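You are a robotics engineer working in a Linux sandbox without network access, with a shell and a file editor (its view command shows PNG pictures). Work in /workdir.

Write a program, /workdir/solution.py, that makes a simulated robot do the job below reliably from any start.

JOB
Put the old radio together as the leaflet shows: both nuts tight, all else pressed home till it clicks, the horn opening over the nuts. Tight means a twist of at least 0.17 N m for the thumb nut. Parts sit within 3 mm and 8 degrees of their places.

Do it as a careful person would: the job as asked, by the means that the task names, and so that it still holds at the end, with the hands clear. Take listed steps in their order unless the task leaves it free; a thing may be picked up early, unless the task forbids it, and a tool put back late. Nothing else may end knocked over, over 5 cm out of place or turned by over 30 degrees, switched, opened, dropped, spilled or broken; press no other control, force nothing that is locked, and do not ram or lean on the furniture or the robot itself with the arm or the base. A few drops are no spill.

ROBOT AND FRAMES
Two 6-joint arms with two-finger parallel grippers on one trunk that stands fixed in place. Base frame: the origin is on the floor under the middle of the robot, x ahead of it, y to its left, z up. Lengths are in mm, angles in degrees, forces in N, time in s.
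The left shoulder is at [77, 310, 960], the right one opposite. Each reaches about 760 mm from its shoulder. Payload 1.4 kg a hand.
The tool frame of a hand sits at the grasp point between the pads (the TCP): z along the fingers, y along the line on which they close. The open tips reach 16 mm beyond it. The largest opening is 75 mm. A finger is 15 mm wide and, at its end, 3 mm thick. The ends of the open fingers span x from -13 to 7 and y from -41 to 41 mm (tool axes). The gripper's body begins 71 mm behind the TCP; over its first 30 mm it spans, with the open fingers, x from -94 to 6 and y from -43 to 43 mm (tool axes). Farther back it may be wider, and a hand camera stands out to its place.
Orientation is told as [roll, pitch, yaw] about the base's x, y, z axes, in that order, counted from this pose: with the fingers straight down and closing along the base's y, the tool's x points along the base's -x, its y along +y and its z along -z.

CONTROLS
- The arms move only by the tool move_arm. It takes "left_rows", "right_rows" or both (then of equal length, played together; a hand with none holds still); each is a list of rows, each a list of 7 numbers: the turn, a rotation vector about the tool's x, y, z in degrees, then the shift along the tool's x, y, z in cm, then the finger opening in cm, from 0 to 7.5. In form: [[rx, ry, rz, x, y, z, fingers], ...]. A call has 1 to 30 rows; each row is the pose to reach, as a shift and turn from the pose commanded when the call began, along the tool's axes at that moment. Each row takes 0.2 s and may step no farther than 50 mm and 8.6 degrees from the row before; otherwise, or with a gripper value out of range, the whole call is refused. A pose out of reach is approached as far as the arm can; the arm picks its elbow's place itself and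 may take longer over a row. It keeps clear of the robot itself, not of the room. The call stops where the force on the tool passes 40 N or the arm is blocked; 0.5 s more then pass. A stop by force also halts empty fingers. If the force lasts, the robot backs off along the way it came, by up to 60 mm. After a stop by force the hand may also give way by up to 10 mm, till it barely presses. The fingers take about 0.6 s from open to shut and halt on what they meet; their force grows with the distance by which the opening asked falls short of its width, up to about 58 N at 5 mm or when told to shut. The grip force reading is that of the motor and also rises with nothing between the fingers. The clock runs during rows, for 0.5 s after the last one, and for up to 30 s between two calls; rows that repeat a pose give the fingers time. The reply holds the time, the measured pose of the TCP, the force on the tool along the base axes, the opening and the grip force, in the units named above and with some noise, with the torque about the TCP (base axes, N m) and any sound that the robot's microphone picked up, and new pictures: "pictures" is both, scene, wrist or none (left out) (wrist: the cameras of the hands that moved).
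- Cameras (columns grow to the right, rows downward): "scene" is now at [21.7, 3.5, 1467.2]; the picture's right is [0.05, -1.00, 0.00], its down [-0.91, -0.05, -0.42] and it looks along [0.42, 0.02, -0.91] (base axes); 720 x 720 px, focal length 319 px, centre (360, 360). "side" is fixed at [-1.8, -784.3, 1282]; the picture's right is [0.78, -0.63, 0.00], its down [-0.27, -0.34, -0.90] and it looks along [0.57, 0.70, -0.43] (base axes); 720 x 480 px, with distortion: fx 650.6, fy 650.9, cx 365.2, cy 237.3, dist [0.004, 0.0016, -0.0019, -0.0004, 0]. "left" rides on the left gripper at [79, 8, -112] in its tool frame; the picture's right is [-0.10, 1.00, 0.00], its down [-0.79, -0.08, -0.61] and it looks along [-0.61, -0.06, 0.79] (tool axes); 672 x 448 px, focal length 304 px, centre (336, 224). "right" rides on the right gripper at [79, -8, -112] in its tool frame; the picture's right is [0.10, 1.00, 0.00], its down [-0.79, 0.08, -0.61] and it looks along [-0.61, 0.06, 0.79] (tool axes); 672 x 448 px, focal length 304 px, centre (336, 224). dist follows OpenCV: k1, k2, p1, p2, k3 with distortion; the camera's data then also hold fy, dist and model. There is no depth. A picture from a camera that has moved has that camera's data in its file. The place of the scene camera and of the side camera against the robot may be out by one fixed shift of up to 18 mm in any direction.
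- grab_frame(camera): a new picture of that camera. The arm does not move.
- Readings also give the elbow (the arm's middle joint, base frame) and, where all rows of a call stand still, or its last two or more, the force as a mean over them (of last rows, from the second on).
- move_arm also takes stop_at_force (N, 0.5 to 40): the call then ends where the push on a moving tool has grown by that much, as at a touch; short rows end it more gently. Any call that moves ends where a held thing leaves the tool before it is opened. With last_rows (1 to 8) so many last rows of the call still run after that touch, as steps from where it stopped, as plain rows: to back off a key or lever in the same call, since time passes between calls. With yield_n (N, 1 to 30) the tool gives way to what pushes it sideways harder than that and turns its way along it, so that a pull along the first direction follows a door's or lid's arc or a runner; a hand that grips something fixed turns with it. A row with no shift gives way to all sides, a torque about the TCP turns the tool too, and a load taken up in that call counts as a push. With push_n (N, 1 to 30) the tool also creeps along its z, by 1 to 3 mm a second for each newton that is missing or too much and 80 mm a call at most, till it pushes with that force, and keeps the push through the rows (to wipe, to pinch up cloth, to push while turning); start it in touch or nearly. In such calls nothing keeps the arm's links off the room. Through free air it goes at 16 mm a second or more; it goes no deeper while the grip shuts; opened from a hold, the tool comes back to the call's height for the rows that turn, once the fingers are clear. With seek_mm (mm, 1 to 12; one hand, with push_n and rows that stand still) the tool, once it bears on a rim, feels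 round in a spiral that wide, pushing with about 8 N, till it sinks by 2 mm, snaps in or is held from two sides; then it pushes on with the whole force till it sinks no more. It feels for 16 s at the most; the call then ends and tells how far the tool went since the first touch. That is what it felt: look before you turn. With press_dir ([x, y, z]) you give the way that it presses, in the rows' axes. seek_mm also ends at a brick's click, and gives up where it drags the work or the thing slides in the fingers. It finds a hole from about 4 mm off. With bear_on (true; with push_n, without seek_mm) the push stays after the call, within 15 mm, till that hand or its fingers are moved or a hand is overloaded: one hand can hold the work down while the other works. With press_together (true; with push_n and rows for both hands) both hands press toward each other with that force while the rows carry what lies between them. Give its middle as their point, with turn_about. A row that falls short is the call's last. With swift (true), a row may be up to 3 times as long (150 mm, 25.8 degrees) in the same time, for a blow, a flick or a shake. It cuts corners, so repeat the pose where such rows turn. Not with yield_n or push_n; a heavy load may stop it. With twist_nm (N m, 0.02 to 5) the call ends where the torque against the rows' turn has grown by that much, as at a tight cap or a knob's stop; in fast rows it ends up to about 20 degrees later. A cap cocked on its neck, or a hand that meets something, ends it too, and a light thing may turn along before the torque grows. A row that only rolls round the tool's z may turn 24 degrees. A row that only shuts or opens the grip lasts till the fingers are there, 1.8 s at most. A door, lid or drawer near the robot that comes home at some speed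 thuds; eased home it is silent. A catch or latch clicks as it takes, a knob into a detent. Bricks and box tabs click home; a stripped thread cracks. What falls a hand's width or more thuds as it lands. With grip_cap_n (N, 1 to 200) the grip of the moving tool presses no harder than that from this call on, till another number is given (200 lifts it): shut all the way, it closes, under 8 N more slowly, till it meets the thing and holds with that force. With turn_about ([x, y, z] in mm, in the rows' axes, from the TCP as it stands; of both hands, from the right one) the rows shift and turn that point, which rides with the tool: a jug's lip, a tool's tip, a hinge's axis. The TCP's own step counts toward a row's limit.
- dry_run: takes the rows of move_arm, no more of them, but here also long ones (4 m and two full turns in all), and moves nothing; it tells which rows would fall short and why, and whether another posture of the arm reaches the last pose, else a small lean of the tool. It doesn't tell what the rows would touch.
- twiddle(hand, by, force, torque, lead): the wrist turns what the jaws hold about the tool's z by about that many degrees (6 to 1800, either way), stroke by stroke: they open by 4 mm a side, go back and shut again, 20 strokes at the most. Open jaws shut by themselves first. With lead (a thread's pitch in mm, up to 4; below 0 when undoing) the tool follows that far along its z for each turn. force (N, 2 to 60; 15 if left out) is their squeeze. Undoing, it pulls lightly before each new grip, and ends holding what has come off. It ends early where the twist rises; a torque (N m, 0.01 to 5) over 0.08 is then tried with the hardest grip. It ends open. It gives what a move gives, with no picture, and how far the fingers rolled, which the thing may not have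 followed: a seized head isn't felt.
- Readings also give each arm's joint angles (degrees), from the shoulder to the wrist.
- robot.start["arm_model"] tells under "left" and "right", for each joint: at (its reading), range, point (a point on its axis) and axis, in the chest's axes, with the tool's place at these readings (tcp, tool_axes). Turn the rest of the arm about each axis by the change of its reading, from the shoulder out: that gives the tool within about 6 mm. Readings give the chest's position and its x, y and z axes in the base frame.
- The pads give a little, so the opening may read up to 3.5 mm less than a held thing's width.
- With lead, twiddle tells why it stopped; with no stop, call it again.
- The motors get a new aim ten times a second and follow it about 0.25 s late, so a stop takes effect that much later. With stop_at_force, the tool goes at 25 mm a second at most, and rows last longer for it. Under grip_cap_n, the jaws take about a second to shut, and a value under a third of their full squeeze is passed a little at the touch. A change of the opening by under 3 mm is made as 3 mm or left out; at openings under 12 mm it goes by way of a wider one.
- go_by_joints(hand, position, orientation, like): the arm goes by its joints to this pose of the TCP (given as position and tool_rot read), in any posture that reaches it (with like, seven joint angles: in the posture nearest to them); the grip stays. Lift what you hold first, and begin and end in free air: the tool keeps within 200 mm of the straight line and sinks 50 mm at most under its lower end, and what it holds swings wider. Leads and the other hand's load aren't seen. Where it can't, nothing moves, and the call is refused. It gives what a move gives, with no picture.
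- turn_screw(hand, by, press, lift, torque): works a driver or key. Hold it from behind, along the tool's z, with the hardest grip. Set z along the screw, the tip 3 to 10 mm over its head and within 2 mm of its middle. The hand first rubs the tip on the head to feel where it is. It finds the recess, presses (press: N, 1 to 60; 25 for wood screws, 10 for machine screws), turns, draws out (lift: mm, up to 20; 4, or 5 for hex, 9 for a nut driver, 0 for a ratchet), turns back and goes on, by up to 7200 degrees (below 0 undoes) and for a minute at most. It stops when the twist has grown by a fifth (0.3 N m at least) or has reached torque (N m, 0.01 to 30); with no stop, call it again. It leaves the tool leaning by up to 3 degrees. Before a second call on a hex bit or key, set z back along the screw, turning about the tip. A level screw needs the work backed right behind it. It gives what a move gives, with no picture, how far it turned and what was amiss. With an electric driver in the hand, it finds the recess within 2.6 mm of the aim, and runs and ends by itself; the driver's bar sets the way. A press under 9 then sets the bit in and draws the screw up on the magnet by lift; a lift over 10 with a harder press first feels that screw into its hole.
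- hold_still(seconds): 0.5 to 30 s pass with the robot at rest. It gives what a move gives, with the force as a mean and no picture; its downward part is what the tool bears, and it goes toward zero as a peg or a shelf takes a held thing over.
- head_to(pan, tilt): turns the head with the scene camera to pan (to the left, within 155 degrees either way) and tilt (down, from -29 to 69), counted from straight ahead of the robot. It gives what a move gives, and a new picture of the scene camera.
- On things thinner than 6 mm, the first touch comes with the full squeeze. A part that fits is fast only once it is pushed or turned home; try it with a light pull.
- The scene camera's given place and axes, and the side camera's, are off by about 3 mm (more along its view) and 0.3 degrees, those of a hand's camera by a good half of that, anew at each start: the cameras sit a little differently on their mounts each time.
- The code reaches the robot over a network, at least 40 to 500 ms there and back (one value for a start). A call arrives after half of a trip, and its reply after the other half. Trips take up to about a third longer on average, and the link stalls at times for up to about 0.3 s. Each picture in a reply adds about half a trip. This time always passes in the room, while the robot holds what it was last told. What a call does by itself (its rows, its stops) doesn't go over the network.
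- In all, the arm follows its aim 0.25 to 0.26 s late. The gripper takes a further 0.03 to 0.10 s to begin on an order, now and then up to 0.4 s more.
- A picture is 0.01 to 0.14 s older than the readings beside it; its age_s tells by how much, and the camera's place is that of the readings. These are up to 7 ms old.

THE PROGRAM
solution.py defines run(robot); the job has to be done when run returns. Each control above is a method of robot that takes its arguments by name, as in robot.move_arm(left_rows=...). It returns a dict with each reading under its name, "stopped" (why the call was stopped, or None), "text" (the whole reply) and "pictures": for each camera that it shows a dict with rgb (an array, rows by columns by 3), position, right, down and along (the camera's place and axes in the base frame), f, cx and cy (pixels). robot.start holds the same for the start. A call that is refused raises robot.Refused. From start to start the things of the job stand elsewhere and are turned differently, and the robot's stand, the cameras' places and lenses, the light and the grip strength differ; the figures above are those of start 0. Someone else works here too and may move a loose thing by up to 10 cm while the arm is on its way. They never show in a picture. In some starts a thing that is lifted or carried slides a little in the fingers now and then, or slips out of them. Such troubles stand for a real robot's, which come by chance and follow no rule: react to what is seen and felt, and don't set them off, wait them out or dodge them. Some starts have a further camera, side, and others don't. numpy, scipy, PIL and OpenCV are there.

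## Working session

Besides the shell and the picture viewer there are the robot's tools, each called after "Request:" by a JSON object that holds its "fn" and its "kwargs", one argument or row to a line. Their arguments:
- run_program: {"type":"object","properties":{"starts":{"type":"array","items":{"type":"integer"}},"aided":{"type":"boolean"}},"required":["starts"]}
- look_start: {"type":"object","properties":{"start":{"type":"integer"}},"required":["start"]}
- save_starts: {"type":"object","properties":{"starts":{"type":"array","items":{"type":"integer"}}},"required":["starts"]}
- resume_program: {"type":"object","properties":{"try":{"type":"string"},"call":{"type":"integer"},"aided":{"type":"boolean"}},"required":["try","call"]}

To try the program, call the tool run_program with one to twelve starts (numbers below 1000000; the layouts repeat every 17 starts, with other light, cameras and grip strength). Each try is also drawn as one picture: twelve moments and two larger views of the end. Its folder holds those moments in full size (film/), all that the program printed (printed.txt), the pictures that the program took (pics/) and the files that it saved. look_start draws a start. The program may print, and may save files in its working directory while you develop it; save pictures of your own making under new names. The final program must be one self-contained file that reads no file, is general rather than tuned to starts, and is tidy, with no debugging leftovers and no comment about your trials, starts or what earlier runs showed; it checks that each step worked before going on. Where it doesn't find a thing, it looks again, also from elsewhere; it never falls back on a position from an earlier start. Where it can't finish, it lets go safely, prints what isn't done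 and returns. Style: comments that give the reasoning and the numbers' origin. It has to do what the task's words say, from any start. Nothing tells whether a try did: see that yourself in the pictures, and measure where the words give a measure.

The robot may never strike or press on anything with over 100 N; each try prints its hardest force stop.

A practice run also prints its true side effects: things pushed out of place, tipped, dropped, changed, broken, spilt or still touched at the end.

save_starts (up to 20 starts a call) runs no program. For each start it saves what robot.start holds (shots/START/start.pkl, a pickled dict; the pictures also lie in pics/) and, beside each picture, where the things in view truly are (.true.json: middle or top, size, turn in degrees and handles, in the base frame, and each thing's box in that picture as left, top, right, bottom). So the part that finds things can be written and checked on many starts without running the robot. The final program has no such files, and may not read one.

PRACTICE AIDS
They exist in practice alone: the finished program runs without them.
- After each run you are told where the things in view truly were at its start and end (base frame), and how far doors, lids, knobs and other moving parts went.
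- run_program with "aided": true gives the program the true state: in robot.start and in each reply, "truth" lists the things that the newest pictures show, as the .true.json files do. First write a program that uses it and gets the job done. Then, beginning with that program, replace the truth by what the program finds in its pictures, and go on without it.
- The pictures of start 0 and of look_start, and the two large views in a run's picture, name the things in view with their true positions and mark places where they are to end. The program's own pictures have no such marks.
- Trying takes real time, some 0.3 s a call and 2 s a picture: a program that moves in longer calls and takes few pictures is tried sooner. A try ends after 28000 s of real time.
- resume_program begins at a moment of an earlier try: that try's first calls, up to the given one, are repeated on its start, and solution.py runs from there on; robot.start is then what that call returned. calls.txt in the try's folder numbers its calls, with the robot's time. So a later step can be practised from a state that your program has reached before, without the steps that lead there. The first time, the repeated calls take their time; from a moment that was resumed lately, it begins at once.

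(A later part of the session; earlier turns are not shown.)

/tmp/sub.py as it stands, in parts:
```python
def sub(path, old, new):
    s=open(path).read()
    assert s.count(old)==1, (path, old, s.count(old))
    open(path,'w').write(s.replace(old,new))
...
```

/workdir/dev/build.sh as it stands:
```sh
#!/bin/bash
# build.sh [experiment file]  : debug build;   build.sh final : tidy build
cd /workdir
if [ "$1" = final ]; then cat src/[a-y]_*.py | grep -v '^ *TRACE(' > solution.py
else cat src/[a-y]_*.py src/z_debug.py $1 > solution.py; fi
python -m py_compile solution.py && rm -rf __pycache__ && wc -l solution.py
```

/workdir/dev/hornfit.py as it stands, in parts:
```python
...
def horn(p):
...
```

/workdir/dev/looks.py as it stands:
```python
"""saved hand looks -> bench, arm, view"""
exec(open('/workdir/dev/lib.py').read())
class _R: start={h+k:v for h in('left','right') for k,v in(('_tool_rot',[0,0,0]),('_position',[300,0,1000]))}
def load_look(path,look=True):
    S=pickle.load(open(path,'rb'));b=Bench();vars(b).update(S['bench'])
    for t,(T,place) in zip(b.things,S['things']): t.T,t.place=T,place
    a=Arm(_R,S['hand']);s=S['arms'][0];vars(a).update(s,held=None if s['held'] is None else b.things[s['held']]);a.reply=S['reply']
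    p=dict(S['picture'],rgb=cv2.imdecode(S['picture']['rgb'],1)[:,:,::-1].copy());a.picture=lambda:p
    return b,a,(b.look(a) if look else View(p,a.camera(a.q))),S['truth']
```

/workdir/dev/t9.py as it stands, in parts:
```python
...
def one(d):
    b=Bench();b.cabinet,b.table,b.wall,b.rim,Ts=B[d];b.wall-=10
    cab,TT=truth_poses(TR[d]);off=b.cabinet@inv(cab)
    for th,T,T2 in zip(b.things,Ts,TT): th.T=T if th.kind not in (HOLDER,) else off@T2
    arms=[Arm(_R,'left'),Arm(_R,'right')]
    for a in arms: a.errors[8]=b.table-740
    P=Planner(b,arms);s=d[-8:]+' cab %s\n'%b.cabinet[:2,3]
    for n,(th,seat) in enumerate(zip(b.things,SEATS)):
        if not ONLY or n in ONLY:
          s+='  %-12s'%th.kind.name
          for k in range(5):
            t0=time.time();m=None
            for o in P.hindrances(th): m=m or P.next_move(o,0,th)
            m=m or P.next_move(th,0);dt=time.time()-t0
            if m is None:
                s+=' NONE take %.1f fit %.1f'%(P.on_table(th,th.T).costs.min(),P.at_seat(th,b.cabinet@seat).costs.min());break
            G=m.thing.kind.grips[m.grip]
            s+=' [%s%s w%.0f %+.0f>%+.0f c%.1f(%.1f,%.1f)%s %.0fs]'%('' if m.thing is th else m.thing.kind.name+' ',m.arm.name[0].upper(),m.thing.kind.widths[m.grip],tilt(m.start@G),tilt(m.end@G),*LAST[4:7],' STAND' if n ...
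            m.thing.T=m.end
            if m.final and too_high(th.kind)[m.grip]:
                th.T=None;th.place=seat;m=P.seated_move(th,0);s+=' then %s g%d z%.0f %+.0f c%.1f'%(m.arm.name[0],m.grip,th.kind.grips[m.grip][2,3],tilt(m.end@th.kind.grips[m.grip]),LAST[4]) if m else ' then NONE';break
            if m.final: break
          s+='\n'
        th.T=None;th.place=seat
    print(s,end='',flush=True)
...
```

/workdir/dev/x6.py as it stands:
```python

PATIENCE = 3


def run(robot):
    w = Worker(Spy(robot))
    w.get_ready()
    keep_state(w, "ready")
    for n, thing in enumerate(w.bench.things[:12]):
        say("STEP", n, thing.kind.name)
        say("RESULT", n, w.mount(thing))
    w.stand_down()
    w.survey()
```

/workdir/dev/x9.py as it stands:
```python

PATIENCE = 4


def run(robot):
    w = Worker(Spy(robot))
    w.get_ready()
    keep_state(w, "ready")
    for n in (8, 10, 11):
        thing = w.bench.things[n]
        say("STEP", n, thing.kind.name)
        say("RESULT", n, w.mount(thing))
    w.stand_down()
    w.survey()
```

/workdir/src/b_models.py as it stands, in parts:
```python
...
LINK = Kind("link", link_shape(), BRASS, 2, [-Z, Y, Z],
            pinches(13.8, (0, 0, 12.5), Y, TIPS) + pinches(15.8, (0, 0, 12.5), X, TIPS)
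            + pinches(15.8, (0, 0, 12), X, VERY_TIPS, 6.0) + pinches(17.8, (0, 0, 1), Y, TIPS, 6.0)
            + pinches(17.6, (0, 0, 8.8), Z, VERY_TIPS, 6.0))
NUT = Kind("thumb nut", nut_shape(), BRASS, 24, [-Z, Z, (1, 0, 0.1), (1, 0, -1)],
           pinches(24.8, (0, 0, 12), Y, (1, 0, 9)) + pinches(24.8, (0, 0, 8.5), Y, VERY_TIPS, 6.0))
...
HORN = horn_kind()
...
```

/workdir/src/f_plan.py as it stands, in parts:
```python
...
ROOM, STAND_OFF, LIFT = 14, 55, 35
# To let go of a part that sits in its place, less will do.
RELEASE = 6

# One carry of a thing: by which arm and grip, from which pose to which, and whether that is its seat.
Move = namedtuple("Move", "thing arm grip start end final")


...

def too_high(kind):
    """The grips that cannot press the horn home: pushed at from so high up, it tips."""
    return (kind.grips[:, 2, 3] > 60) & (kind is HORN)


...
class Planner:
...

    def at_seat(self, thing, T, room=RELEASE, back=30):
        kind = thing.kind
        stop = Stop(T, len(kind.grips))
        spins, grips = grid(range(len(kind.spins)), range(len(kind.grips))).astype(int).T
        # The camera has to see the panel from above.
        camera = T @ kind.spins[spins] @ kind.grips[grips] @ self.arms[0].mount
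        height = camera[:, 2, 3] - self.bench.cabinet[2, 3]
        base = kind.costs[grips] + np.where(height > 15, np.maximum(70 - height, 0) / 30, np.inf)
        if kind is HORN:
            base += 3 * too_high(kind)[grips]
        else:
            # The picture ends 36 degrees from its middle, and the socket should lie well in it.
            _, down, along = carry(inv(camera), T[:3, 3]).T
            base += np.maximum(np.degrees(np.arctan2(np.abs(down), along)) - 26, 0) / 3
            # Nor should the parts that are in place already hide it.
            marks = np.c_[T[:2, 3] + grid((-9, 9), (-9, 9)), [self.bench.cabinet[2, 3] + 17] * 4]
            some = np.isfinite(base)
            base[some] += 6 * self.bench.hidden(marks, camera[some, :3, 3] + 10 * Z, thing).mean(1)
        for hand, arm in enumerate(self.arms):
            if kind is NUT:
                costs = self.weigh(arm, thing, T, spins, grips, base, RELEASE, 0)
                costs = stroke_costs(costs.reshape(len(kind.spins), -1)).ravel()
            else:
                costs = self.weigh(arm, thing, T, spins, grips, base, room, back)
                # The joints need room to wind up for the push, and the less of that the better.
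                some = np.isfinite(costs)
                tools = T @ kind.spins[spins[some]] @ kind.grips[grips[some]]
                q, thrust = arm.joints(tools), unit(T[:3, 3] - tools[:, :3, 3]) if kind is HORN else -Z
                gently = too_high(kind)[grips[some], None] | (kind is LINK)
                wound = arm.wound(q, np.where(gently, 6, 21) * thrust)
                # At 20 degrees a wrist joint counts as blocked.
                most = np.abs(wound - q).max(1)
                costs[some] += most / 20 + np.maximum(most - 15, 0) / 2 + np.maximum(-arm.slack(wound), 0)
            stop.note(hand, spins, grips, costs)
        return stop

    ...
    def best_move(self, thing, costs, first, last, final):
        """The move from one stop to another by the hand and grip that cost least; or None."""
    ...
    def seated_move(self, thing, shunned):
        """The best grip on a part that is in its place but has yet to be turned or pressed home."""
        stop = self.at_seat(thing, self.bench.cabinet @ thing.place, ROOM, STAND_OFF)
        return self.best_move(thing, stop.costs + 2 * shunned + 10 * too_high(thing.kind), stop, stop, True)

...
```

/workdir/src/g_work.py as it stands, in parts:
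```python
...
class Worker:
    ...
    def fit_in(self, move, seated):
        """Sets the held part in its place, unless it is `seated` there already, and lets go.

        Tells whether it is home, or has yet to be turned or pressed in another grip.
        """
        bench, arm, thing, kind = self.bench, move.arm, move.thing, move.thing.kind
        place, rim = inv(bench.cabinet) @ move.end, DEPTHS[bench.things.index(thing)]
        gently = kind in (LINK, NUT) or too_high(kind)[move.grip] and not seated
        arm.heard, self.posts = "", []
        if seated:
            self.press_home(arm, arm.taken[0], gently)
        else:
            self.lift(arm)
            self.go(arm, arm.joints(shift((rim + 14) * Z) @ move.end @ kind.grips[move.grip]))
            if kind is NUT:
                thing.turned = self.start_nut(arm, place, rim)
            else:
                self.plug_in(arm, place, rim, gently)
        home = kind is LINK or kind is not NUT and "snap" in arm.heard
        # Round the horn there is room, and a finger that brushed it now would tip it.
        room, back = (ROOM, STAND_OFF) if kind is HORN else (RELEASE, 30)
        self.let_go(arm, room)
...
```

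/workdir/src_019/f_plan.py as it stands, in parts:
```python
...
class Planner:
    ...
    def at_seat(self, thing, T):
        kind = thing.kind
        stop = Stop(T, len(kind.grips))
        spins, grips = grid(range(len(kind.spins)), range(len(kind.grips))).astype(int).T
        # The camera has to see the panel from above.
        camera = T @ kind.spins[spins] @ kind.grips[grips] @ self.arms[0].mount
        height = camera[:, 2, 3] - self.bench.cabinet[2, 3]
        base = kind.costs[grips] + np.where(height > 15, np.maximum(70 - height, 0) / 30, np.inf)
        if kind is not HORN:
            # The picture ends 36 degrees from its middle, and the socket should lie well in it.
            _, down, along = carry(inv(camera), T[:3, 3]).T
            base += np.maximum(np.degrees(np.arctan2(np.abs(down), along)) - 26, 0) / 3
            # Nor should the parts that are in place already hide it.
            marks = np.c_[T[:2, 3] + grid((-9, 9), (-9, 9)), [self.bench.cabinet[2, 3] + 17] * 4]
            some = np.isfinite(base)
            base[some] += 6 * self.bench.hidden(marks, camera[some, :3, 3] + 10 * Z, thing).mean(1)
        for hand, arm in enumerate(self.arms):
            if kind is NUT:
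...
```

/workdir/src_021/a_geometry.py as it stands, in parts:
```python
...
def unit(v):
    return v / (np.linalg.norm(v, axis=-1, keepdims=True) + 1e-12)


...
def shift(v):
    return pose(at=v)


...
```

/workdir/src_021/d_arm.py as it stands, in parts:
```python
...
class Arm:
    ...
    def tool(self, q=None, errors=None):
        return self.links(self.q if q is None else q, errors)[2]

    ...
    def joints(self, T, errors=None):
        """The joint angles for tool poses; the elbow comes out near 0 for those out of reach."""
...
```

```bash
cd /workdir; cat dev/sub.py; python - <<'E'
exec(open('/workdir/dev/sub.py').read())
sub(F,'''def too_high(kind):
    """The grips that cannot press the horn home: pushed at from so high up, it tips."""
    return (kind.grips[:, 2, 3] > 60) & (kind is HORN)
''','''def tipping(arm, T, tools):
    """How far the hand's command strays sideways for a push on the horn, weighed by its height.

    The wrist's stiffness is known to a sixth, and that much of this goes into tipping the horn.
    """
    wound = arm.wound(arm.joints(tools), PUSH * unit(T[:3, 3] - tools[..., :3, 3]))
    return np.linalg.norm((arm.tool(wound) - tools)[..., :2, 3], axis=-1) * (tools - T)[..., 2, 3] / 150
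''')
sub(F,'''RELEASE = 6
''','''RELEASE = 6
# The parts click at 11 to 25 N. The horn does so only within 2 degrees of upright, which at its
# top is 5 mm, a sixth of TIPPY.
PUSH, TIPPY = 21, 30
''')
sub(F,'''    def at_seat(self, thing, T, room=RELEASE, back=30):
        kind = thing.kind
''','''    def at_seat(self, thing, T, seated=False):
        kind = thing.kind
        room, back = (ROOM, STAND_OFF) if seated or kind is HORN else (RELEASE, 30)
''')
sub(F,'''        if kind is HORN:
            base += 3 * too_high(kind)[grips]
        else:
''','''        if kind is not HORN:
''')
sub(F,'''                q, thrust = arm.joints(tools), unit(T[:3, 3] - tools[:, :3, 3]) if kind is HORN else -Z
                gently = too_high(kind)[grips[some], None] | (kind is LINK)
                wound = arm.wound(q, np.where(gently, 6, 21) * thrust)
''','''                q, thrust, gently = arm.joints(tools), -Z, np.full(len(tools), kind is LINK)
                if kind is HORN:
                    # A grip that would tip it can still set it in, for another to press it home.
                    thrust, tips = unit(T[:3, 3] - tools[:, :3, 3]), tipping(arm, T, tools)
                    gently = (tips > TIPPY) & (not seated)
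                    costs[some] += np.where(gently, 7, tips / 6)
                wound = arm.wound(q, np.where(gently, 6, PUSH)[:, None] * thrust)
''')
sub(F,'''thing.place, ROOM, STAND_OFF)
        return self.best_move(thing, stop.costs + 2 * shunned + 10 * too_high(thing.kind), stop, stop, True)''','''thing.place, True)
        return self.best_move(thing, stop.costs + 2 * shunned, stop, stop, True)''')
sub(G,'''        gently = kind in (LINK, NUT) or too_high(kind)[move.grip] and not seated
''','''        tool = move.end @ kind.grips[move.grip]
        gently = kind in (LINK, NUT) or kind is HORN and not seated and tipping(arm, move.end, tool) > TIPPY
''')
sub(G,'''shift((rim + 14) * Z) @ move.end @ kind.grips[move.grip]))''','''shift((rim + 14) * Z) @ tool))''')
s=open('dev/t9.py').read()
s=s.replace("if m.final and too_high(th.kind)[m.grip]:","if m.final and th.kind is HORN: s+=' g%d d%.0f'%(m.grip,tipping(m.arm,m.end,m.end@G))\n            if m.final and th.kind is HORN and tipping(m.arm,m.end,m.end@G)>TIPPY:")
open('dev/t9.py','w').write(s)
E
time ONLY="11" python dev/t9.py 2>&1 | tail -80
```

```text
def sub(path, old, new):
    s=open(path).read()
    assert s.count(old)==1, (path, old, s.count(old))
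    open(path,'w').write(s.replace(old,new))
A,B,C,D,E,F,G,ZD=['/workdir/src/'+n+'.py' for n in 'a_geometry b_models c_vision d_arm e_bench f_plan g_work z_debug'.split()]
{'link': 120, 'thumb nut': 72, 'brown knob': 52, 'cream knob': 58, 'red valve': 87, 'silver valve': 87, 'gold valve': 87, 'green coil': 304, 'blue coil': 304, 'horn': 742}
_start10 cab [540.4    9.29]
  horn         [R w19 +63>-40 c28.7(4.0,1.4) STAND 11s] [R w14 -50>-50 c8.8(3.4,5.4) 0s] g191 d10
_start15 cab [536.1   57.07]
  horn         [R w19 -10>+80 c27.4(2.2,2.3) STAND 11s] [R w14 -50>-50 c5.9(1.2,4.7) 0s] g191 d11
_start18 cab [528.07 -47.63]
  horn         [R w14 -50>-50 c6.7(0.9,5.8) 0s] g191 d10
_start19 cab [531.01  32.88]
  horn         [R w22 -12>+81 c7.8(2.0,5.8) 0s] g722 d13
_start20 cab [531.27 -28.8 ]
  horn         [R w22 +40>+40 c10.1(1.4,8.7) 9s] g392 d78 then r g191 z47 -50 c5.5
_start21 cab [594.2  -94.19]
  horn         [R w16 +40>-50 c31.0(1.0,1.3) STAND 9s] [R w26 +77>+77 c11.6(5.7,5.8) 9s] g244 d11
_start17 cab [591.05 -35.87]
  horn         [R w16 +23>+37 c41.3(2.1,1.5) 10s] [R w16 +35>-40 c31.4(1.1,1.0) STAND 12s] [R w26 +76>+76 c12.3(5.5,6.8) 11s] g245 d10
_start22 cab [528.2  -90.87]
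  horn         [R w22 +40>+40 c10.0(1.4,8.6) 8s] g392 d81 then r g244 z150 +77 c5.9
_start23 cab [534.94 -38.12]
  horn         [R w22 +40>+40 c10.1(1.4,8.7) 10s] g392 d79 then r g245 z150 +76 c5.9
_start25 cab [542.67   3.96]
  horn         [R w14 +79>-50 c29.1(4.4,0.9) STAND 10s] [R w14 -50>-50 c6.8(0.8,6.0) 0s] g191 d10
_start26 cab [526.69 -14.07]
  horn         [R w14 -50>-50 c6.6(1.0,5.6) 0s] g191 d10
_start24 cab [585.67  23.21]
  horn         [R w19 -61>+80 c35.1(4.0,2.3) STAND 11s] [R w26 +76>+76 c11.8(5.4,6.4) 10s] g245 d12
_start28 cab [580.83  63.31]
  horn         [R w16 +22>-69 c37.4(3.8,3.2) STAND 10s] [R w26 +76>+76 c13.3(6.6,6.6) 11s] g245 d16
_start29 cab [532.69 -84.48]
  horn         [R w16 +50>-40 c30.5(1.3,1.1) STAND 9s] [R w22 +40>+40 c11.0(2.4,8.6) 10s] g392 d80 then r g244 z150 +77 c6.0
_start33 cab [538.28  19.02]
  horn         [R w14 -50>-50 c6.7(1.6,5.1) 0s] g191 d10
_start31 cab [542.69  55.11]
  horn         [R w19 -18>+80 c28.7(3.2,2.5) STAND 11s] [R w14 -50>-50 c9.6(4.5,5.1) 10s] g191 d11
real	1m47.892s
user	2m43.284s
sys	0m21.191s
```

```bash
cd /workdir; sed 's/(8, 10, 11)/(11,)/' dev/x9.py > dev/x10.py; dev/build.sh dev/x10.py
```

```text
2717 solution.py
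```

Request:
{"fn": "run_program", "kwargs": {
  "starts": [39,40,38,37],
  "aided": true
}}

```text
start 39: the program ran to its end; ended at 195 s after 90 calls; force stops 0; side effects: none; picture: runs/022_start39/film.png
truly, at the start (base frame, mm): radio cabinet middle [535.0, -90.0, 779.0], turned -90.0 degrees; brass link middle [439.0, -372.0, 749.0], turned 122.0 degrees; thumb nut middle [392.0, -255.0, 748.0], turned 103.0 degrees; thumb nut middle [361.0, -300.0, 748.0], turned 97.0 degrees; radio knob middle [362.0, -489.0, 751.0], turned 42.0 degrees; radio knob middle [463.0, -532.0, 751.0], turned -4.0 degrees; radio valve middle [592.0, 156.0, 757.0], turned 19.0 degrees; radio valve middle [586.0, 292.0, 757.0], turned -124.0 degrees; radio valve middle [376.0, -118.0, 757.0], turned -69.0 degrees; radio valve middle [370.0, 341.0, 757.0], turned -2.0 degrees; tuning coil middle [476.0, 341.0, 748.0], turned -175.0 degrees; tuning coil middle [383.0, 23.0, 748.0], turned -158.0 degrees; speaker horn middle [571.0, -371.0, 841.0], turned -104.0 degrees; coil holder middle [420.0, 195.0, 750.0], turned -90.0 degrees
truly, at the end (base frame, mm): radio cabinet middle [535.0, -90.0, 779.0], turned -90.0 degrees; brass link middle [439.0, -372.0, 749.0], turned 122.0 degrees; thumb nut middle [392.0, -255.0, 748.0], turned 103.0 degrees; thumb nut middle [361.0, -300.0, 748.0], turned 97.0 degrees; radio knob middle [362.0, -489.0, 751.0], turned 42.0 degrees; radio knob middle [463.0, -532.0, 751.0], turned -4.0 degrees; radio valve middle [592.0, 156.0, 757.0], turned 19.0 degrees; radio valve middle [586.0, 292.0, 757.0], turned -124.0 degrees; radio valve middle [376.0, -118.0, 757.0], turned -69.0 degrees; radio valve middle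 [370.0, 341.0, 757.0], turned -2.0 degrees; tuning coil middle [476.0, 341.0, 748.0], turned -175.0 degrees; tuning coil middle [383.0, 23.0, 748.0], turned -158.0 degrees; speaker horn middle [581.0, -212.0, 893.0], turned -88.0 degrees

start 40: the program ran to its end; ended at 278 s after 120 calls; force stops 0; side effects: none; picture: runs/022_start40/film.png
truly, at the start (base frame, mm): radio cabinet middle [535.0, -40.0, 779.0], turned -90.0 degrees; brass link middle [381.0, -191.0, 749.0], turned 171.0 degrees; thumb nut middle [387.0, -47.0, 748.0], turned -85.0 degrees; thumb nut middle [368.0, -282.0, 748.0], turned -75.0 degrees; radio knob middle [431.0, -282.0, 751.0], turned -95.0 degrees; radio knob middle [406.0, -421.0, 751.0], turned 54.0 degrees; radio valve middle [618.0, 204.0, 757.0], turned 76.0 degrees; radio valve middle [404.0, 95.0, 757.0], turned 49.0 degrees; radio valve middle [333.0, 302.0, 757.0], turned -159.0 degrees; radio valve middle [347.0, 177.0, 757.0], turned -106.0 degrees; tuning coil middle [555.0, 326.0, 748.0], turned -75.0 degrees; tuning coil middle [416.0, 375.0, 748.0], turned -75.0 degrees; speaker horn middle [509.0, -380.0, 841.0], turned -89.0 degrees; coil holder middle [420.0, 245.0, 750.0], turned -90.0 degrees
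truly, at the end (base frame, mm): radio cabinet middle [535.0, -40.0, 779.0], turned -90.0 degrees; brass link middle [381.0, -191.0, 749.0], turned 171.0 degrees; thumb nut middle [387.0, -47.0, 748.0], turned -85.0 degrees; thumb nut middle [368.0, -282.0, 748.0], turned -75.0 degrees; radio knob middle [431.0, -282.0, 751.0], turned -95.0 degrees; radio knob middle [406.0, -421.0, 751.0], turned 54.0 degrees; radio valve middle [618.0, 204.0, 757.0], turned 76.0 degrees; radio valve middle [404.0, 95.0, 757.0], turned 49.0 degrees; radio valve middle [333.0, 302.0, 757.0], turned -159.0 degrees; radio valve middle [347.0, 177.0, 757.0], turned -106.0 degrees; tuning coil middle [555.0, 326.0, 748.0], turned -75.0 degrees; tuning coil middle [416.0, 375.0, 748.0], turned -75.0 degrees; speaker horn middle [581.0, -162.0, 893.0], turned -88.0 degrees; coil holder middle [420.0, 245.0, 750.0], turned -90.0 degrees

start 38: the program ran to its end; ended at 268 s after 99 calls; force stops 0; side effects: none; picture: runs/022_start38/film.png
truly, at the start (base frame, mm): radio cabinet middle [585.0, -90.0, 779.0], turned -90.0 degrees; brass link middle [425.0, -307.0, 749.0], turned 144.0 degrees; thumb nut middle [417.0, -423.0, 748.0], turned -55.0 degrees; thumb nut middle [386.0, -191.0, 748.0], turned -179.0 degrees; radio knob middle [414.0, -116.0, 751.0], turned -60.0 degrees; radio knob middle [475.0, -408.0, 751.0], turned -8.0 degrees; radio valve middle [522.0, 365.0, 757.0], turned 131.0 degrees; radio valve middle [648.0, 212.0, 757.0], turned -61.0 degrees; radio valve middle [641.0, 303.0, 757.0], turned 4.0 degrees; radio valve middle [430.0, 73.0, 757.0], turned -137.0 degrees; tuning coil middle [402.0, 211.0, 748.0], turned 65.0 degrees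; tuning coil middle [418.0, -5.0, 748.0], turned -135.0 degrees; speaker horn middle [621.0, -399.0, 789.0], turned -74.0 degrees; coil holder middle [470.0, 195.0, 750.0], turned -90.0 degrees
truly, at the end (base frame, mm): radio cabinet middle [585.0, -90.0, 779.0], turned -90.0 degrees; brass link middle [425.0, -307.0, 749.0], turned 144.0 degrees; thumb nut middle [417.0, -423.0, 748.0], turned -55.0 degrees; thumb nut middle [386.0, -191.0, 748.0], turned -179.0 degrees; radio knob middle [414.0, -116.0, 751.0], turned -60.0 degrees; radio knob middle [475.0, -408.0, 751.0], turned -8.0 degrees; radio valve middle [522.0, 365.0, 757.0], turned 131.0 degrees; radio valve middle [648.0, 212.0, 757.0], turned -61.0 degrees; radio valve middle [641.0, 303.0, 757.0], turned 4.0 degrees; radio valve middle [430.0, 73.0, 757.0], turned -137.0 degrees; tuning coil middle [402.0, 211.0, 748.0], turned 65.0 degrees; tuning coil middle [418.0, -5.0, 748.0], turned -135.0 degrees; speaker horn middle [631.0, -212.0, 893.0], turned -90.0 degrees

start 37: the program ran to its end; ended at 259 s after 102 calls; force stops 0; side effects: none; picture: runs/022_start37/film.png
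truly, at the start (base frame, mm): radio cabinet middle [536.0, -20.0, 779.0], turned -90.0 degrees; brass link middle [448.0, -253.0, 749.0], turned 37.0 degrees; thumb nut middle [381.0, -201.0, 748.0], turned -16.0 degrees; thumb nut middle [452.0, -355.0, 748.0], turned 131.0 degrees; radio knob middle [371.0, -67.0, 751.0], turned -130.0 degrees; radio knob middle [379.0, -287.0, 751.0], turned -81.0 degrees; radio valve middle [570.0, 262.0, 757.0], turned 27.0 degrees; radio valve middle [515.0, 448.0, 757.0], turned 11.0 degrees; radio valve middle [395.0, 144.0, 757.0], turned 96.0 degrees; radio valve middle [316.0, 277.0, 757.0], turned 48.0 degrees; tuning coil middle [492.0, 365.0, 748.0], turned 143.0 degrees; tuning coil middle [489.0, 262.0, 748.0], turned 139.0 degrees; speaker horn middle [555.0, -338.0, 841.0], turned -97.0 degrees; coil holder middle [420.0, 295.0, 750.0], turned -90.0 degrees
truly, at the end (base frame, mm): radio cabinet middle [536.0, -20.0, 779.0], turned -90.0 degrees; brass link middle [448.0, -253.0, 749.0], turned 37.0 degrees; thumb nut middle [381.0, -201.0, 748.0], turned -16.0 degrees; thumb nut middle [452.0, -355.0, 748.0], turned 131.0 degrees; radio knob middle [371.0, -67.0, 751.0], turned -130.0 degrees; radio knob middle [379.0, -287.0, 751.0], turned -81.0 degrees; radio valve middle [570.0, 262.0, 757.0], turned 27.0 degrees; radio valve middle [515.0, 448.0, 757.0], turned 11.0 degrees; radio valve middle [395.0, 144.0, 757.0], turned 96.0 degrees; radio valve middle [316.0, 277.0, 757.0], turned 48.0 degrees; tuning coil middle [492.0, 365.0, 748.0], turned 143.0 degrees; tuning coil middle [489.0, 262.0, 748.0], turned 139.0 degrees; speaker horn middle [581.0, -142.0, 893.0], turned -90.0 degrees; coil holder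 middle [420.0, 295.0, 750.0], turned -90.0 degrees
```

```bash
cd /workdir; for s in 39 40 38 37; do echo == $s; awk '/STEP 11/,0' runs/022_start$s/log.txt | grep -E "PLAN|push|SETBACK|FITTED|RESULT|seen|lined|stands|STOPPED|take|at grip|gripped" | cut -c1-250 | head -64; done
```

```text
== 39
 129.4 PLAN horn R grip 392 at [-28.2   0.  148.2] z [-0.64, -0.0, -0.77] cost 10.0 take 1.4 put 8.6 final
 136.4   take horn [-0.8 -2.6 -0.5] [-0.3  0.   0.4]
 138.0   at grip horn [1.7 1.2 0. ] [-0.4  0.1 -0.2]
 138.8   at grip horn [ 1.1  0.3 -0.4] [-0.1  0.4  0.1]
 139.8   gripped right gap 22.0 horn 22.50
 169.2   lined up: tilt 42 eye [-101.7  -14.2  197.3] gap 22.0
 169.2 STATE lined11 call 54
 181.1   seen [-0.8 -0.6 -9.6]
 184.6     push (5, [([580.0, -213.0, 895.0], -90.0, 1)], array([ 2. , -0.1,  2. ])) -> [ 1.1 -0.6  0.6] turn [-0.2 -0.2 -0.1] F [-2.4, 0.7, 3.8] T [-0.04, -0.12, -0.07] lag [-0.   0.5  0.5  4.7  0.6 -0. ] 
 189.0     push (0, [([581.0, -213.0, 895.0], -90.0, 0)], array([ 2.9, -0.2,  2.8])) -> [ 4.8 -0.3  2.2] turn [-0.1 -0.8 -0.2] F [-3.1, 0.3, -1.7] T [-0.06, -0.07, -0.03] lag [-0.   0.   0.1  0.6  0.3 -0. ] 
 205.3   stands [0. 0. 0.] [0. 0. 0.]
 205.3 PLAN horn R grip 244 at [-16.3   0.7 150.2] z [-0.5, -0.84, -0.22] cost 5.9 take 5.9 put 5.9 final
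 212.5   take horn [-1.7 -2.  -0.5] [0.  0.3 0.4]
 214.4   at grip horn [ 0.1 -1.3  0. ] [ 0.5 -0.1  0. ]
 215.9   gripped right gap 26.5 horn 26.00
 218.4     push (5, [([581.0, -209.0, 895.0], -88.0, 1)], array([-1.4,  0.6,  2.2])) -> [-3.3  2.7  1.5] turn [0.8 0.8 0.1] F [0.9, -1.0, 7.5] T [0.18, -0.07, -0.06] lag [ 0.1  0.5  0.1  2.9 -2.4 -2.3] 
 220.8     push (7, [([581.0, -209.0, 894.0], -88.0, 1)], array([-1.8,  0.8,  1.8])) -> [-5.3  2.9  0.9] turn [0.9 1.4 0.3] F [-3.1, 0.1, 8.7] T [0.22, -0.07, 0.04] lag [ 0.   0.7  0.3  3.1 -3.2 -2.5] 
 223.4     push (9, [([581.0, -209.0, 894.0], -88.0, 1)], array([-1.5,  0.8,  0.8])) -> [-6.5  2.6 -0.1] turn [0.8 2.  0.4] F [-0.5, 0.1, 12.5] T [0.16, -0.03, -0.04] lag [-0.   0.9  0.6  3.1 -3.8 -2.4] 
 226.6     push (11, [([581.0, -211.0, 893.0], -88.0, 0)], array([-1.1, -1. , -0.2])) -> [-8.2  2.4 -0.9] turn [1.4 2.8 0.3] F [-2.1, -2.1, 12.9] T [0.05, 0.06, 0.09] lag [ 0.2  0.8  0.7  4.3 -4.8 -3.5] snap
 231.1     push (0, [([581.0, -212.0, 893.0], -88.0, 0)], array([-1.9, -1.5,  2. ])) -> [-6.7  2.7  2.6] turn [1.6 1.9 0.1] F [-7.9, -1.9, 1.7] T [0.02, 0.15, -0.11] lag [ 0.3 -0.2  0.1 -0.1 -1.  -2.1] snap
 235.7 FITTED horn rel [-0.8 -1.   0.3] [0.  0.2 2. ] truth [([581.0, -212.0, 893.0], -88.0, 0)]
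 235.7 RESULT 11 True
== 40
 135.1 PLAN horn R grip 392 at [-28.2   0.  148.2] z [-0.64, -0.0, -0.77] cost 10.1 take 1.4 put 8.7 final
 144.6   take horn [ 0.6  0.1 -0.6] [0.2 0.3 0.2]
 146.3   at grip horn [2.6 1.1 0.6] [-0.2  0.1 -0.1]
 147.5   at grip horn [ 0.9  0.2 -0.5] [-0.2  0.3 -0.1]
 148.6   gripped right gap 22.0 horn 22.50
 208.4   lined up: tilt 41 eye [-102.    -6.7  197.3] gap 22.0
 208.4 STATE lined11 call 62
 223.8   seen [-3.2 -0.3 -0.3]
 252.0   lined up: tilt 47 eye [-102.4   -5.3  185.8] gap 22.0
 271.3   seen [-0.6 -0.1 -9.6]
 276.6     push (5, [([580.0, -163.0, 895.0], -90.0, 0)], array([1.7, 0.3, 1.7])) -> [1.3 1.3 0.1] turn [ 0.4 -0.3 -0.3] F [5.9, 1.4, 6.9] T [-0.11, 0.18, -0.04] lag [ 0.1  0.7 -0.   5.5  0.6 -0.3] 
 282.0     push (0, [([580.0, -162.0, 895.0], -90.0, 0)], array([ 2.5, -0.5,  2.7])) -> [3.8 0.5 2.2] turn [ 0.3 -0.6 -0.3] F [-3.4, -1.4, -3.0] T [0.01, -0.12, -0.08] lag [ 0.1  0.   0.2  0.3  0.1 -0.3] 
 298.9   stands [0. 0. 0.] [0. 0. 0.]
 298.9 PLAN horn R grip 245 at [-16.4   1.2 150.3] z [-0.34, -0.91, -0.24] cost 6.2 take 6.2 put 6.2 final
 304.4   take horn [-2.2 -1.8 -0.5] [ 0.  -0.1  0.5]
 307.0   at grip horn [-0.4 -1.6  0.2] [ 0.4 -0.1 -0. ]
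 309.2   gripped right gap 26.1 horn 26.00
 312.3     push (5, [([581.0, -161.0, 895.0], -88.0, 1)], array([-0.5,  0.7,  0.8])) -> [-2.5  1.2  0.1] turn [ 0.2  0.8 -0.2] F [-2.1, 1.0, 6.8] T [0.26, -0.03, -0.05] lag [-0.   0.5  0.3  1.9 -2.5 -1.8] 
 315.8     push (7, [([580.0, -161.0, 894.0], -88.0, 0)], array([-0.5,  0.7,  0.8])) -> [-3.   1.  -0.2] turn [ 0.2  1.  -0.3] F [2.5, 0.5, 7.2] T [0.17, -0.01, -0.06] lag [-0.1  0.8  0.1  2.8 -3.3 -2.4] 
 319.5     push (9, [([581.0, -161.0, 894.0], -88.0, 0)], array([0.1, 0.7, 0.1])) -> [-3.8  0.8 -1. ] turn [ 0.1  1.5 -0.2] F [-2.4, 0.7, 10.3] T [0.19, -0.1, -0.05] lag [-0.1  0.6  1.   2.4 -4.3 -2.5] 
 322.7     push (11, [([580.0, -162.0, 894.0], -88.0, 0)], array([-0.4, -0.2, -0.2])) -> [-4.6  0.6 -1.6] turn [ 0.4  1.7 -0.4] F [3.0, -0.6, 12.0] T [0.14, -0.03, -0.03] lag [ 0.   1.   0.5  4.4 -5.3 -3.5] 
 326.4     push (13, [([580.0, -162.0, 894.0], -88.0, 0)], array([-0.5,  0.4, -0.6])) -> [-5.7  1.4 -2.2] turn [ 0.4  2.1 -0.5] F [1.4, -0.1, 13.6] T [0.16, -0.05, -0.05] lag [ 0.   1.1  0.5  5.2 -6.2 -4.1] 
 329.7     push (15, [([580.0, -161.0, 894.0], -88.0, 0)], array([-0.4,  0.7, -1.2])) -> [-6.8  1.5 -2.9] turn [ 0.4  2.5 -0.6] F [0.2, 0.9, 15.8] T [0.12, -0.09, -0.08] lag [ 0.   1.3  0.6  5.8 -6.9 -4.5] 
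 332.8     push (17, [([580.0, -161.0, 894.0], -88.0, 0)], array([-0.8,  0.5, -1.5])) -> [-8.4  1.6 -3.3] turn [ 0.5  3.  -0.6] F [0.9, 0.9, 18.1] T [0.15, -0.1, -0.02] lag [ 0.   1.4  0.8  6.4 -7.8 -4.8] 
 336.9     push (19, [([581.0, -162.0, 893.0], -88.0, 0)], array([-0.1,  0.6, -3.6])) -> [-9.9  1.4 -5.3] turn [ 0.3  3.8 -0.7] F [1.3, -0.2, 19.5] T [0.15, -0.09, -0.1] lag [ 0.   1.4  1.3  6.6 -8.4 -5.1] snap
 343.0     push (0, [([581.0, -162.0, 893.0], -88.0, 0)], array([-0.2,  0.4,  1.2])) -> [-6.1  2.5  1.9] turn [ 0.7  2.3 -0.6] F [-3.9, 1.0, 0.7] T [0.31, 0.26, 0.03] lag [-0.  -0.   0.  -0.3  0.1 -2.2] snap
 348.1 FITTED horn rel [ 0.1 -0.5  0.3] [ 0.3 -0.2  2.6] truth [([581.0, -162.0, 893.0], -88.0, 0)]
 348.1 RESULT 11 True
== 38
 146.7 PLAN horn R grip 370 at [-17.2  -0.   79.8] z [0.77, 0.0, -0.64] cost 31.0 take 1.0 put 1.3 spare
 155.9   take horn [-2.9  0.3  0.6] [-0.6 -0.5 -0.1]
 157.7   at grip horn [ 2.6 -0.7  0. ] [-0.3  0.4  0.5]
 158.8   at grip horn [-1.3 -0.   0.4] [-0.1 -0.3 -0.3]
 159.7   gripped right gap 15.6 horn 15.80
 187.8 PLAN horn R grip 244 at [-16.3   0.7 150.2] z [-0.5, -0.84, -0.22] cost 11.5 take 5.5 put 5.9 final
 197.1   take horn [-3.6  1.1 -1.3] [-0.6 -1.2  0.5]
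 198.9   at grip horn [ 1.2 -2.   0.1] [ 0.3 -0.1 -0.2]
 200.5   at grip horn [-0.5 -0.9 -0.1] [ 0.   0.2 -0.3]
 201.7   gripped right gap 27.6 horn 26.00
 253.3   lined up: tilt 79 eye [-108.4  -57.2  168.5] gap 27.4
 253.3 STATE lined11 call 69
 271.6   seen [-0.4 -0.2 -8.9]
 276.8     push (5, [([631.0, -213.0, 895.0], -90.0, 0)], array([0.8, 0.4, 2.3])) -> [0.2 0.2 1.3] turn [-0.   0.2 -0.1] F [-5.8, 1.9, 6.0] T [-0.23, 0.04, -0.03] lag [-0.   0.6  0.7  2.  -1.4 -1.2] 
 280.5     push (7, [([630.0, -213.0, 894.0], -90.0, 0)], array([0.4, 0.2, 2.1])) -> [ 0.1 -0.3  0.7] turn [-0.2  0.1 -0.2] F [6.5, -0.6, 7.4] T [-0.23, 0.06, 0.02] lag [-0.   0.8  0.6  3.3 -1.8 -1.6] 
 283.9     push (9, [([630.0, -213.0, 894.0], -90.0, 0)], array([ 1.1, -0.6,  1.3])) -> [ 0.1 -0.8 -0.3] turn [-0.1  0.3 -0.3] F [-3.2, 1.1, 9.7] T [-0.2, 0.04, 0.01] lag [ 0.   0.7  1.3  4.1 -2.5 -2.2] 
 287.7     push (11, [([630.0, -212.0, 894.0], -90.0, 0)], array([0.3, 0.2, 0.8])) -> [-0.4 -0.4 -1.2] turn [-0.2  0.2 -0.4] F [7.2, -0.6, 12.1] T [-0.01, -0.03, -0.02] lag [-0.   1.   1.1  5.5 -2.9 -2.5] 
 291.0     push (13, [([630.0, -212.0, 894.0], -90.0, 0)], array([ 0.2, -0.2,  0. ])) -> [-1.2 -0.9 -2.2] turn [-0.3  0.5 -0.6] F [6.1, 0.8, 14.3] T [0.08, 0.0, 0.01] lag [-0.1  1.2  1.1  6.4 -3.3 -3.1] 
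 294.2     push (15, [([630.0, -212.0, 894.0], -90.0, 0)], array([ 0. , -0.6, -0.4])) -> [-1.9 -1.4 -3. ] turn [-0.3  0.7 -0.7] F [0.8, 0.9, 15.7] T [0.11, -0.14, 0.06] lag [-0.   1.4  1.1  7.4 -3.8 -3.5] 
 298.3     push (17, [([630.0, -212.0, 894.0], -90.0, 0)], array([ 0.7, -0.9, -0.9])) -> [-2.2 -2.1 -3.7] turn [-0.4  1.  -0.6] F [1.2, 1.5, 17.6] T [0.13, -0.14, -0.09] lag [-0.   1.3  2.   7.3 -4.4 -3.4] 
 301.1     push (19, [([630.0, -212.0, 893.0], -90.0, 0)], array([-0.5,  0. , -4. ])) -> [-4.  -1.1 -6.9] turn [-0.4  1.2 -0.8] F [5.6, 0.3, 20.5] T [-0.03, 0.06, 0.12] lag [-0.1  1.5  1.4  9.3 -4.7 -4.1] snap
 306.3     push (0, [([631.0, -212.0, 893.0], -90.0, 0)], array([ 1.4, -0.2,  1.6])) -> [ 1.  -0.4  1.5] turn [-0.1  0.1 -0.3] F [-3.7, 0.5, 1.8] T [-0.9, 0.26, -0.4] lag [-0.   0.   0.4 -0.6  0.3 -0. ] snap
 310.3 FITTED horn rel [-0.7 -1.   0.4] [0.  0.1 0.3] truth [([631.0, -212.0, 893.0], -90.0, 0)]
 310.3 RESULT 11 True
== 37
 148.2 PLAN horn R grip 392 at [-28.2   0.  148.2] z [-0.64, -0.0, -0.77] cost 10.2 take 1.4 put 8.8 final
 157.4   take horn [-1.5  0.6  2.3] [0.3 0.6 0.2]
 159.0   at grip horn [1.5 0.1 0.9] [-0.  -0.   0.1]
 160.0   at grip horn [1.2 0.7 0.2] [ 0.   0.3 -0.1]
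 161.1   gripped right gap 22.0 horn 22.50
 205.8   lined up: tilt 41 eye [-98.2 -11.  197.4] gap 22.0
 205.9 STATE lined11 call 58
 220.2   seen [-0.8 -0.2 -9. ]
 225.2     push (5, [([580.0, -143.0, 895.0], -90.0, 0)], array([2.5, 0.1, 1.6])) -> [ 1.2 -1.3  0.4] turn [-0.4 -0.   0.2] F [5.7, 1.7, 5.7] T [-0.07, 0.17, -0.01] lag [0.  0.1 1.2 3.9 0.8 0.3] 
 230.8     push (0, [([580.0, -142.0, 895.0], -90.0, 0)], array([2.8, 0. , 2.8])) -> [ 4.  -0.7  2.3] turn [-0.2 -0.5  0.1] F [2.1, 2.5, 0.1] T [-0.07, 0.01, -0.02] lag [-0.  -0.2  0.7 -0.   0.2  0.4] 
 249.8   stands [0. 0. 0.] [0. 0. 0.]
 249.8 PLAN horn R grip 191 at [ 0.   0.2 46.8] z [-0.0, -0.77, -0.64] cost 5.3 take 5.3 put 5.3 final
 258.0   take horn [-2.2 -0.8  2.2] [ 0.3  0.4 -0.1]
 260.6   at grip horn [-0.   0.  -1.2] [ 0.2 -0.2  0.4]
 261.9   gripped right gap 14.0 horn 14.00
 264.9     push (5, [([579.0, -142.0, 895.0], -90.0, 1)], array([-0.3, -1.4, -0.4])) -> [-1.1 -2.5 -1.5] turn [-1.   0.9 -0.8] F [5.1, 0.9, 4.8] T [-0.04, 0.17, 0.06] lag [ 0.   1.1 -0.7  0.4 -3.3 -1.2] 
 268.3     push (7, [([579.0, -141.0, 895.0], -90.0, 1)], array([-0.1, -1.6, -0.9])) -> [-1.5 -3.3 -2.3] turn [-1.8  1.5 -0.6] F [-6.0, 0.9, 7.0] T [0.11, 0.16, -0.01] lag [ 0.1  0.6  1.  -1.2 -4.3 -0.9] 
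 272.0     push (9, [([580.0, -142.0, 895.0], -90.0, 1)], array([-0.6, -0.3, -1.7])) -> [-2.3 -2.  -3.5] turn [-1.5  1.8 -0.7] F [-5.8, -0.2, 8.4] T [0.2, 0.17, 0.01] lag [ 0.1  0.8  0.8 -0.9 -6.4 -1. ] 
 275.9     push (11, [([580.0, -142.0, 894.0], -90.0, 1)], array([-0.4, -0.9, -1.8])) -> [-2.2 -2.9 -4.1] turn [-1.8  1.9 -0.8] F [4.4, -1.5, 9.7] T [0.03, 0.21, -0.01] lag [ 0.1  1.   0.9 -0.8 -7.8 -1. ] 
 279.2     push (13, [([580.0, -142.0, 894.0], -90.0, 0)], array([-0.7,  0.3, -2.1])) -> [-2.8 -2.3 -4.8] turn [-2.1  2.1 -0.8] F [6.2, -1.2, 11.7] T [0.15, 0.18, 0.06] lag [ 0.   1.3  0.9 -0.8 -9.3 -1.1] 
 282.8     push (15, [([579.0, -142.0, 894.0], -90.0, 1)], array([-0.9, -1.4, -2.9])) -> [-2.8 -4.  -6. ] turn [-2.2  1.8 -0.9] F [-3.3, 1.5, 14.5] T [0.15, 0.18, 0.01] lag [  0.2   2.   -0.2   0.3 -11.   -1. ] 
 286.3     push (17, [([580.0, -142.0, 894.0], -90.0, 1)], array([-1.3, -0.4, -3. ])) -> [-3.2 -3.4 -6.5] turn [-2.4  1.9 -0.9] F [-2.4, 1.1, 15.7] T [0.19, 0.14, 0.04] lag [  0.2   2.5  -0.7   0.7 -12.5  -1.1] 
 290.0     push (19, [([581.0, -142.0, 893.0], -90.0, 0)], array([-0.2, -1.2, -4.4])) -> [-2.8 -4.6 -8.3] turn [-2.7  2.5 -0.9] F [-0.8, -0.6, 19.6] T [0.07, 0.22, 0.07] lag [  0.3   1.8   0.8  -0.5 -14.1  -0.8] snap
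 296.9     push (0, [([581.0, -142.0, 893.0], -90.0, 0)], array([ 1.1, -1.7, -1. ])) -> [-0.3 -2.5 -0.8] turn [-1.2  1.7 -1.1] F [-9.5, 1.4, -0.2] T [0.27, 0.15, -0.11] lag [ 0.  -0.1  0.7 -1.1  1.2 -1.7] snap
 301.4 FITTED horn rel [-0.2 -0.2  0.2] [ 0.1 -0.2  0.6] truth [([581.0, -142.0, 893.0], -90.0, 0)]
 301.4 RESULT 11 True
```

```bash
cd /workdir; time ONLY="0 1 2 3 4 5 6 7 8 9 10" python dev/t9.py > /tmp/t9.txt 2>&1; grep -cE "NONE" /tmp/t9.txt; awk '/start/{s=$1} /\] \[.*\] \[|NONE/{print s, $0}' /tmp/t9.txt | cut -c1-260; head -30 dev/t30.py
```

```text
0
_start18   gold valve   [blue coil L w51 -1>-1 c13.9(1.8,1.5) 2s] [L w26 +25>+25 c16.9(3.9,3.7) 1s] [L w33 -35>+50 c3.0(1.2,1.8) 0s]
"""re-runs confirm / find_loose on saved looks"""
import os;os.environ['OMP_NUM_THREADS']='1';os.environ['OPENBLAS_NUM_THREADS']='1'
exec(open('/workdir/dev/looks.py').read());from par import pmap
import re
mode=sys.argv[1];jobs=[]
for d in sorted(glob.glob('runs/01[68]_*')):
    L=open(d+'/log.txt').read().split('\n');step=None
    for i,l in enumerate(L):
        w=l.split()
        if len(w)>2 and w[1]=='STEP': step=int(w[2])
        if len(w)>2 and w[1]=='look' and ' loose ' in L[i+1]:
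            p=[x for x in L[:i] if 'STOPPED' not in x][-1].split()
            if p[1]=='PLAN' and mode=='confirm': jobs.append((d,' '.join(p[2:p.index('grip')-1]),step,int(w[2]),L[i+1].split()[3]))
            if p[1]!='PLAN' and mode=='loose': jobs.append((d,PARTS[step].name,step,int(w[2]),''))
def one(j):
    d,name,step,look,f0=j
    b,a,v,truth=load_look('%s/looks/%04d.pkl'%(d,look))
    ts=[t for t in b.things if t.kind.name==name and t.T is not None]
    if not ts: return
    t=min(ts,key=lambda t:np.linalg.norm(t.middle-carry(a.tool(),55*Z))) if mode=='confirm' else b.things[step]
    if t.T is None: return
    R=[];globals()['TRACE']=lambda *x:R.append(x)
    T0=t.T;t0=time.time()
    if mode=='confirm':
        ok=b.confirm(v,a,t);txt=' '.join('%.2f'%r[4] for r in R)
    else:
        for o in b.neighbours(t,45): b.find_loose(v,a,o,False)
        R.clear();ok=b.find_loose(v,a,t,True);txt='n%d '%len(R)+' '.join('%s%.2f/%d'%('*'*(r[3] is t.T),r[4],r[5]*r[6]) for r in R if r[3] is t.T or r is R[0])
    m=t.middle;tr=[x for x in truth or [] if name.split()[-1] in x['name']]
    tr=min(tr,key=lambda x:np.linalg.norm(x['centre']-m)) if tr else None
real	1m3.552s
user	1m52.497s
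sys	0m4.330s
```

```bash
cd /workdir; rm -rf src_022; cp -r src src_022; sed -i 's/PATIENCE = 3/PATIENCE = 6/' dev/x6.py; dev/build.sh dev/x6.py; df -h . | tail -1; du -sh runs
```

```text
2716 solution.py
/dev/vda        252G  5.2G   76G   7% /
3.2G	runs
```

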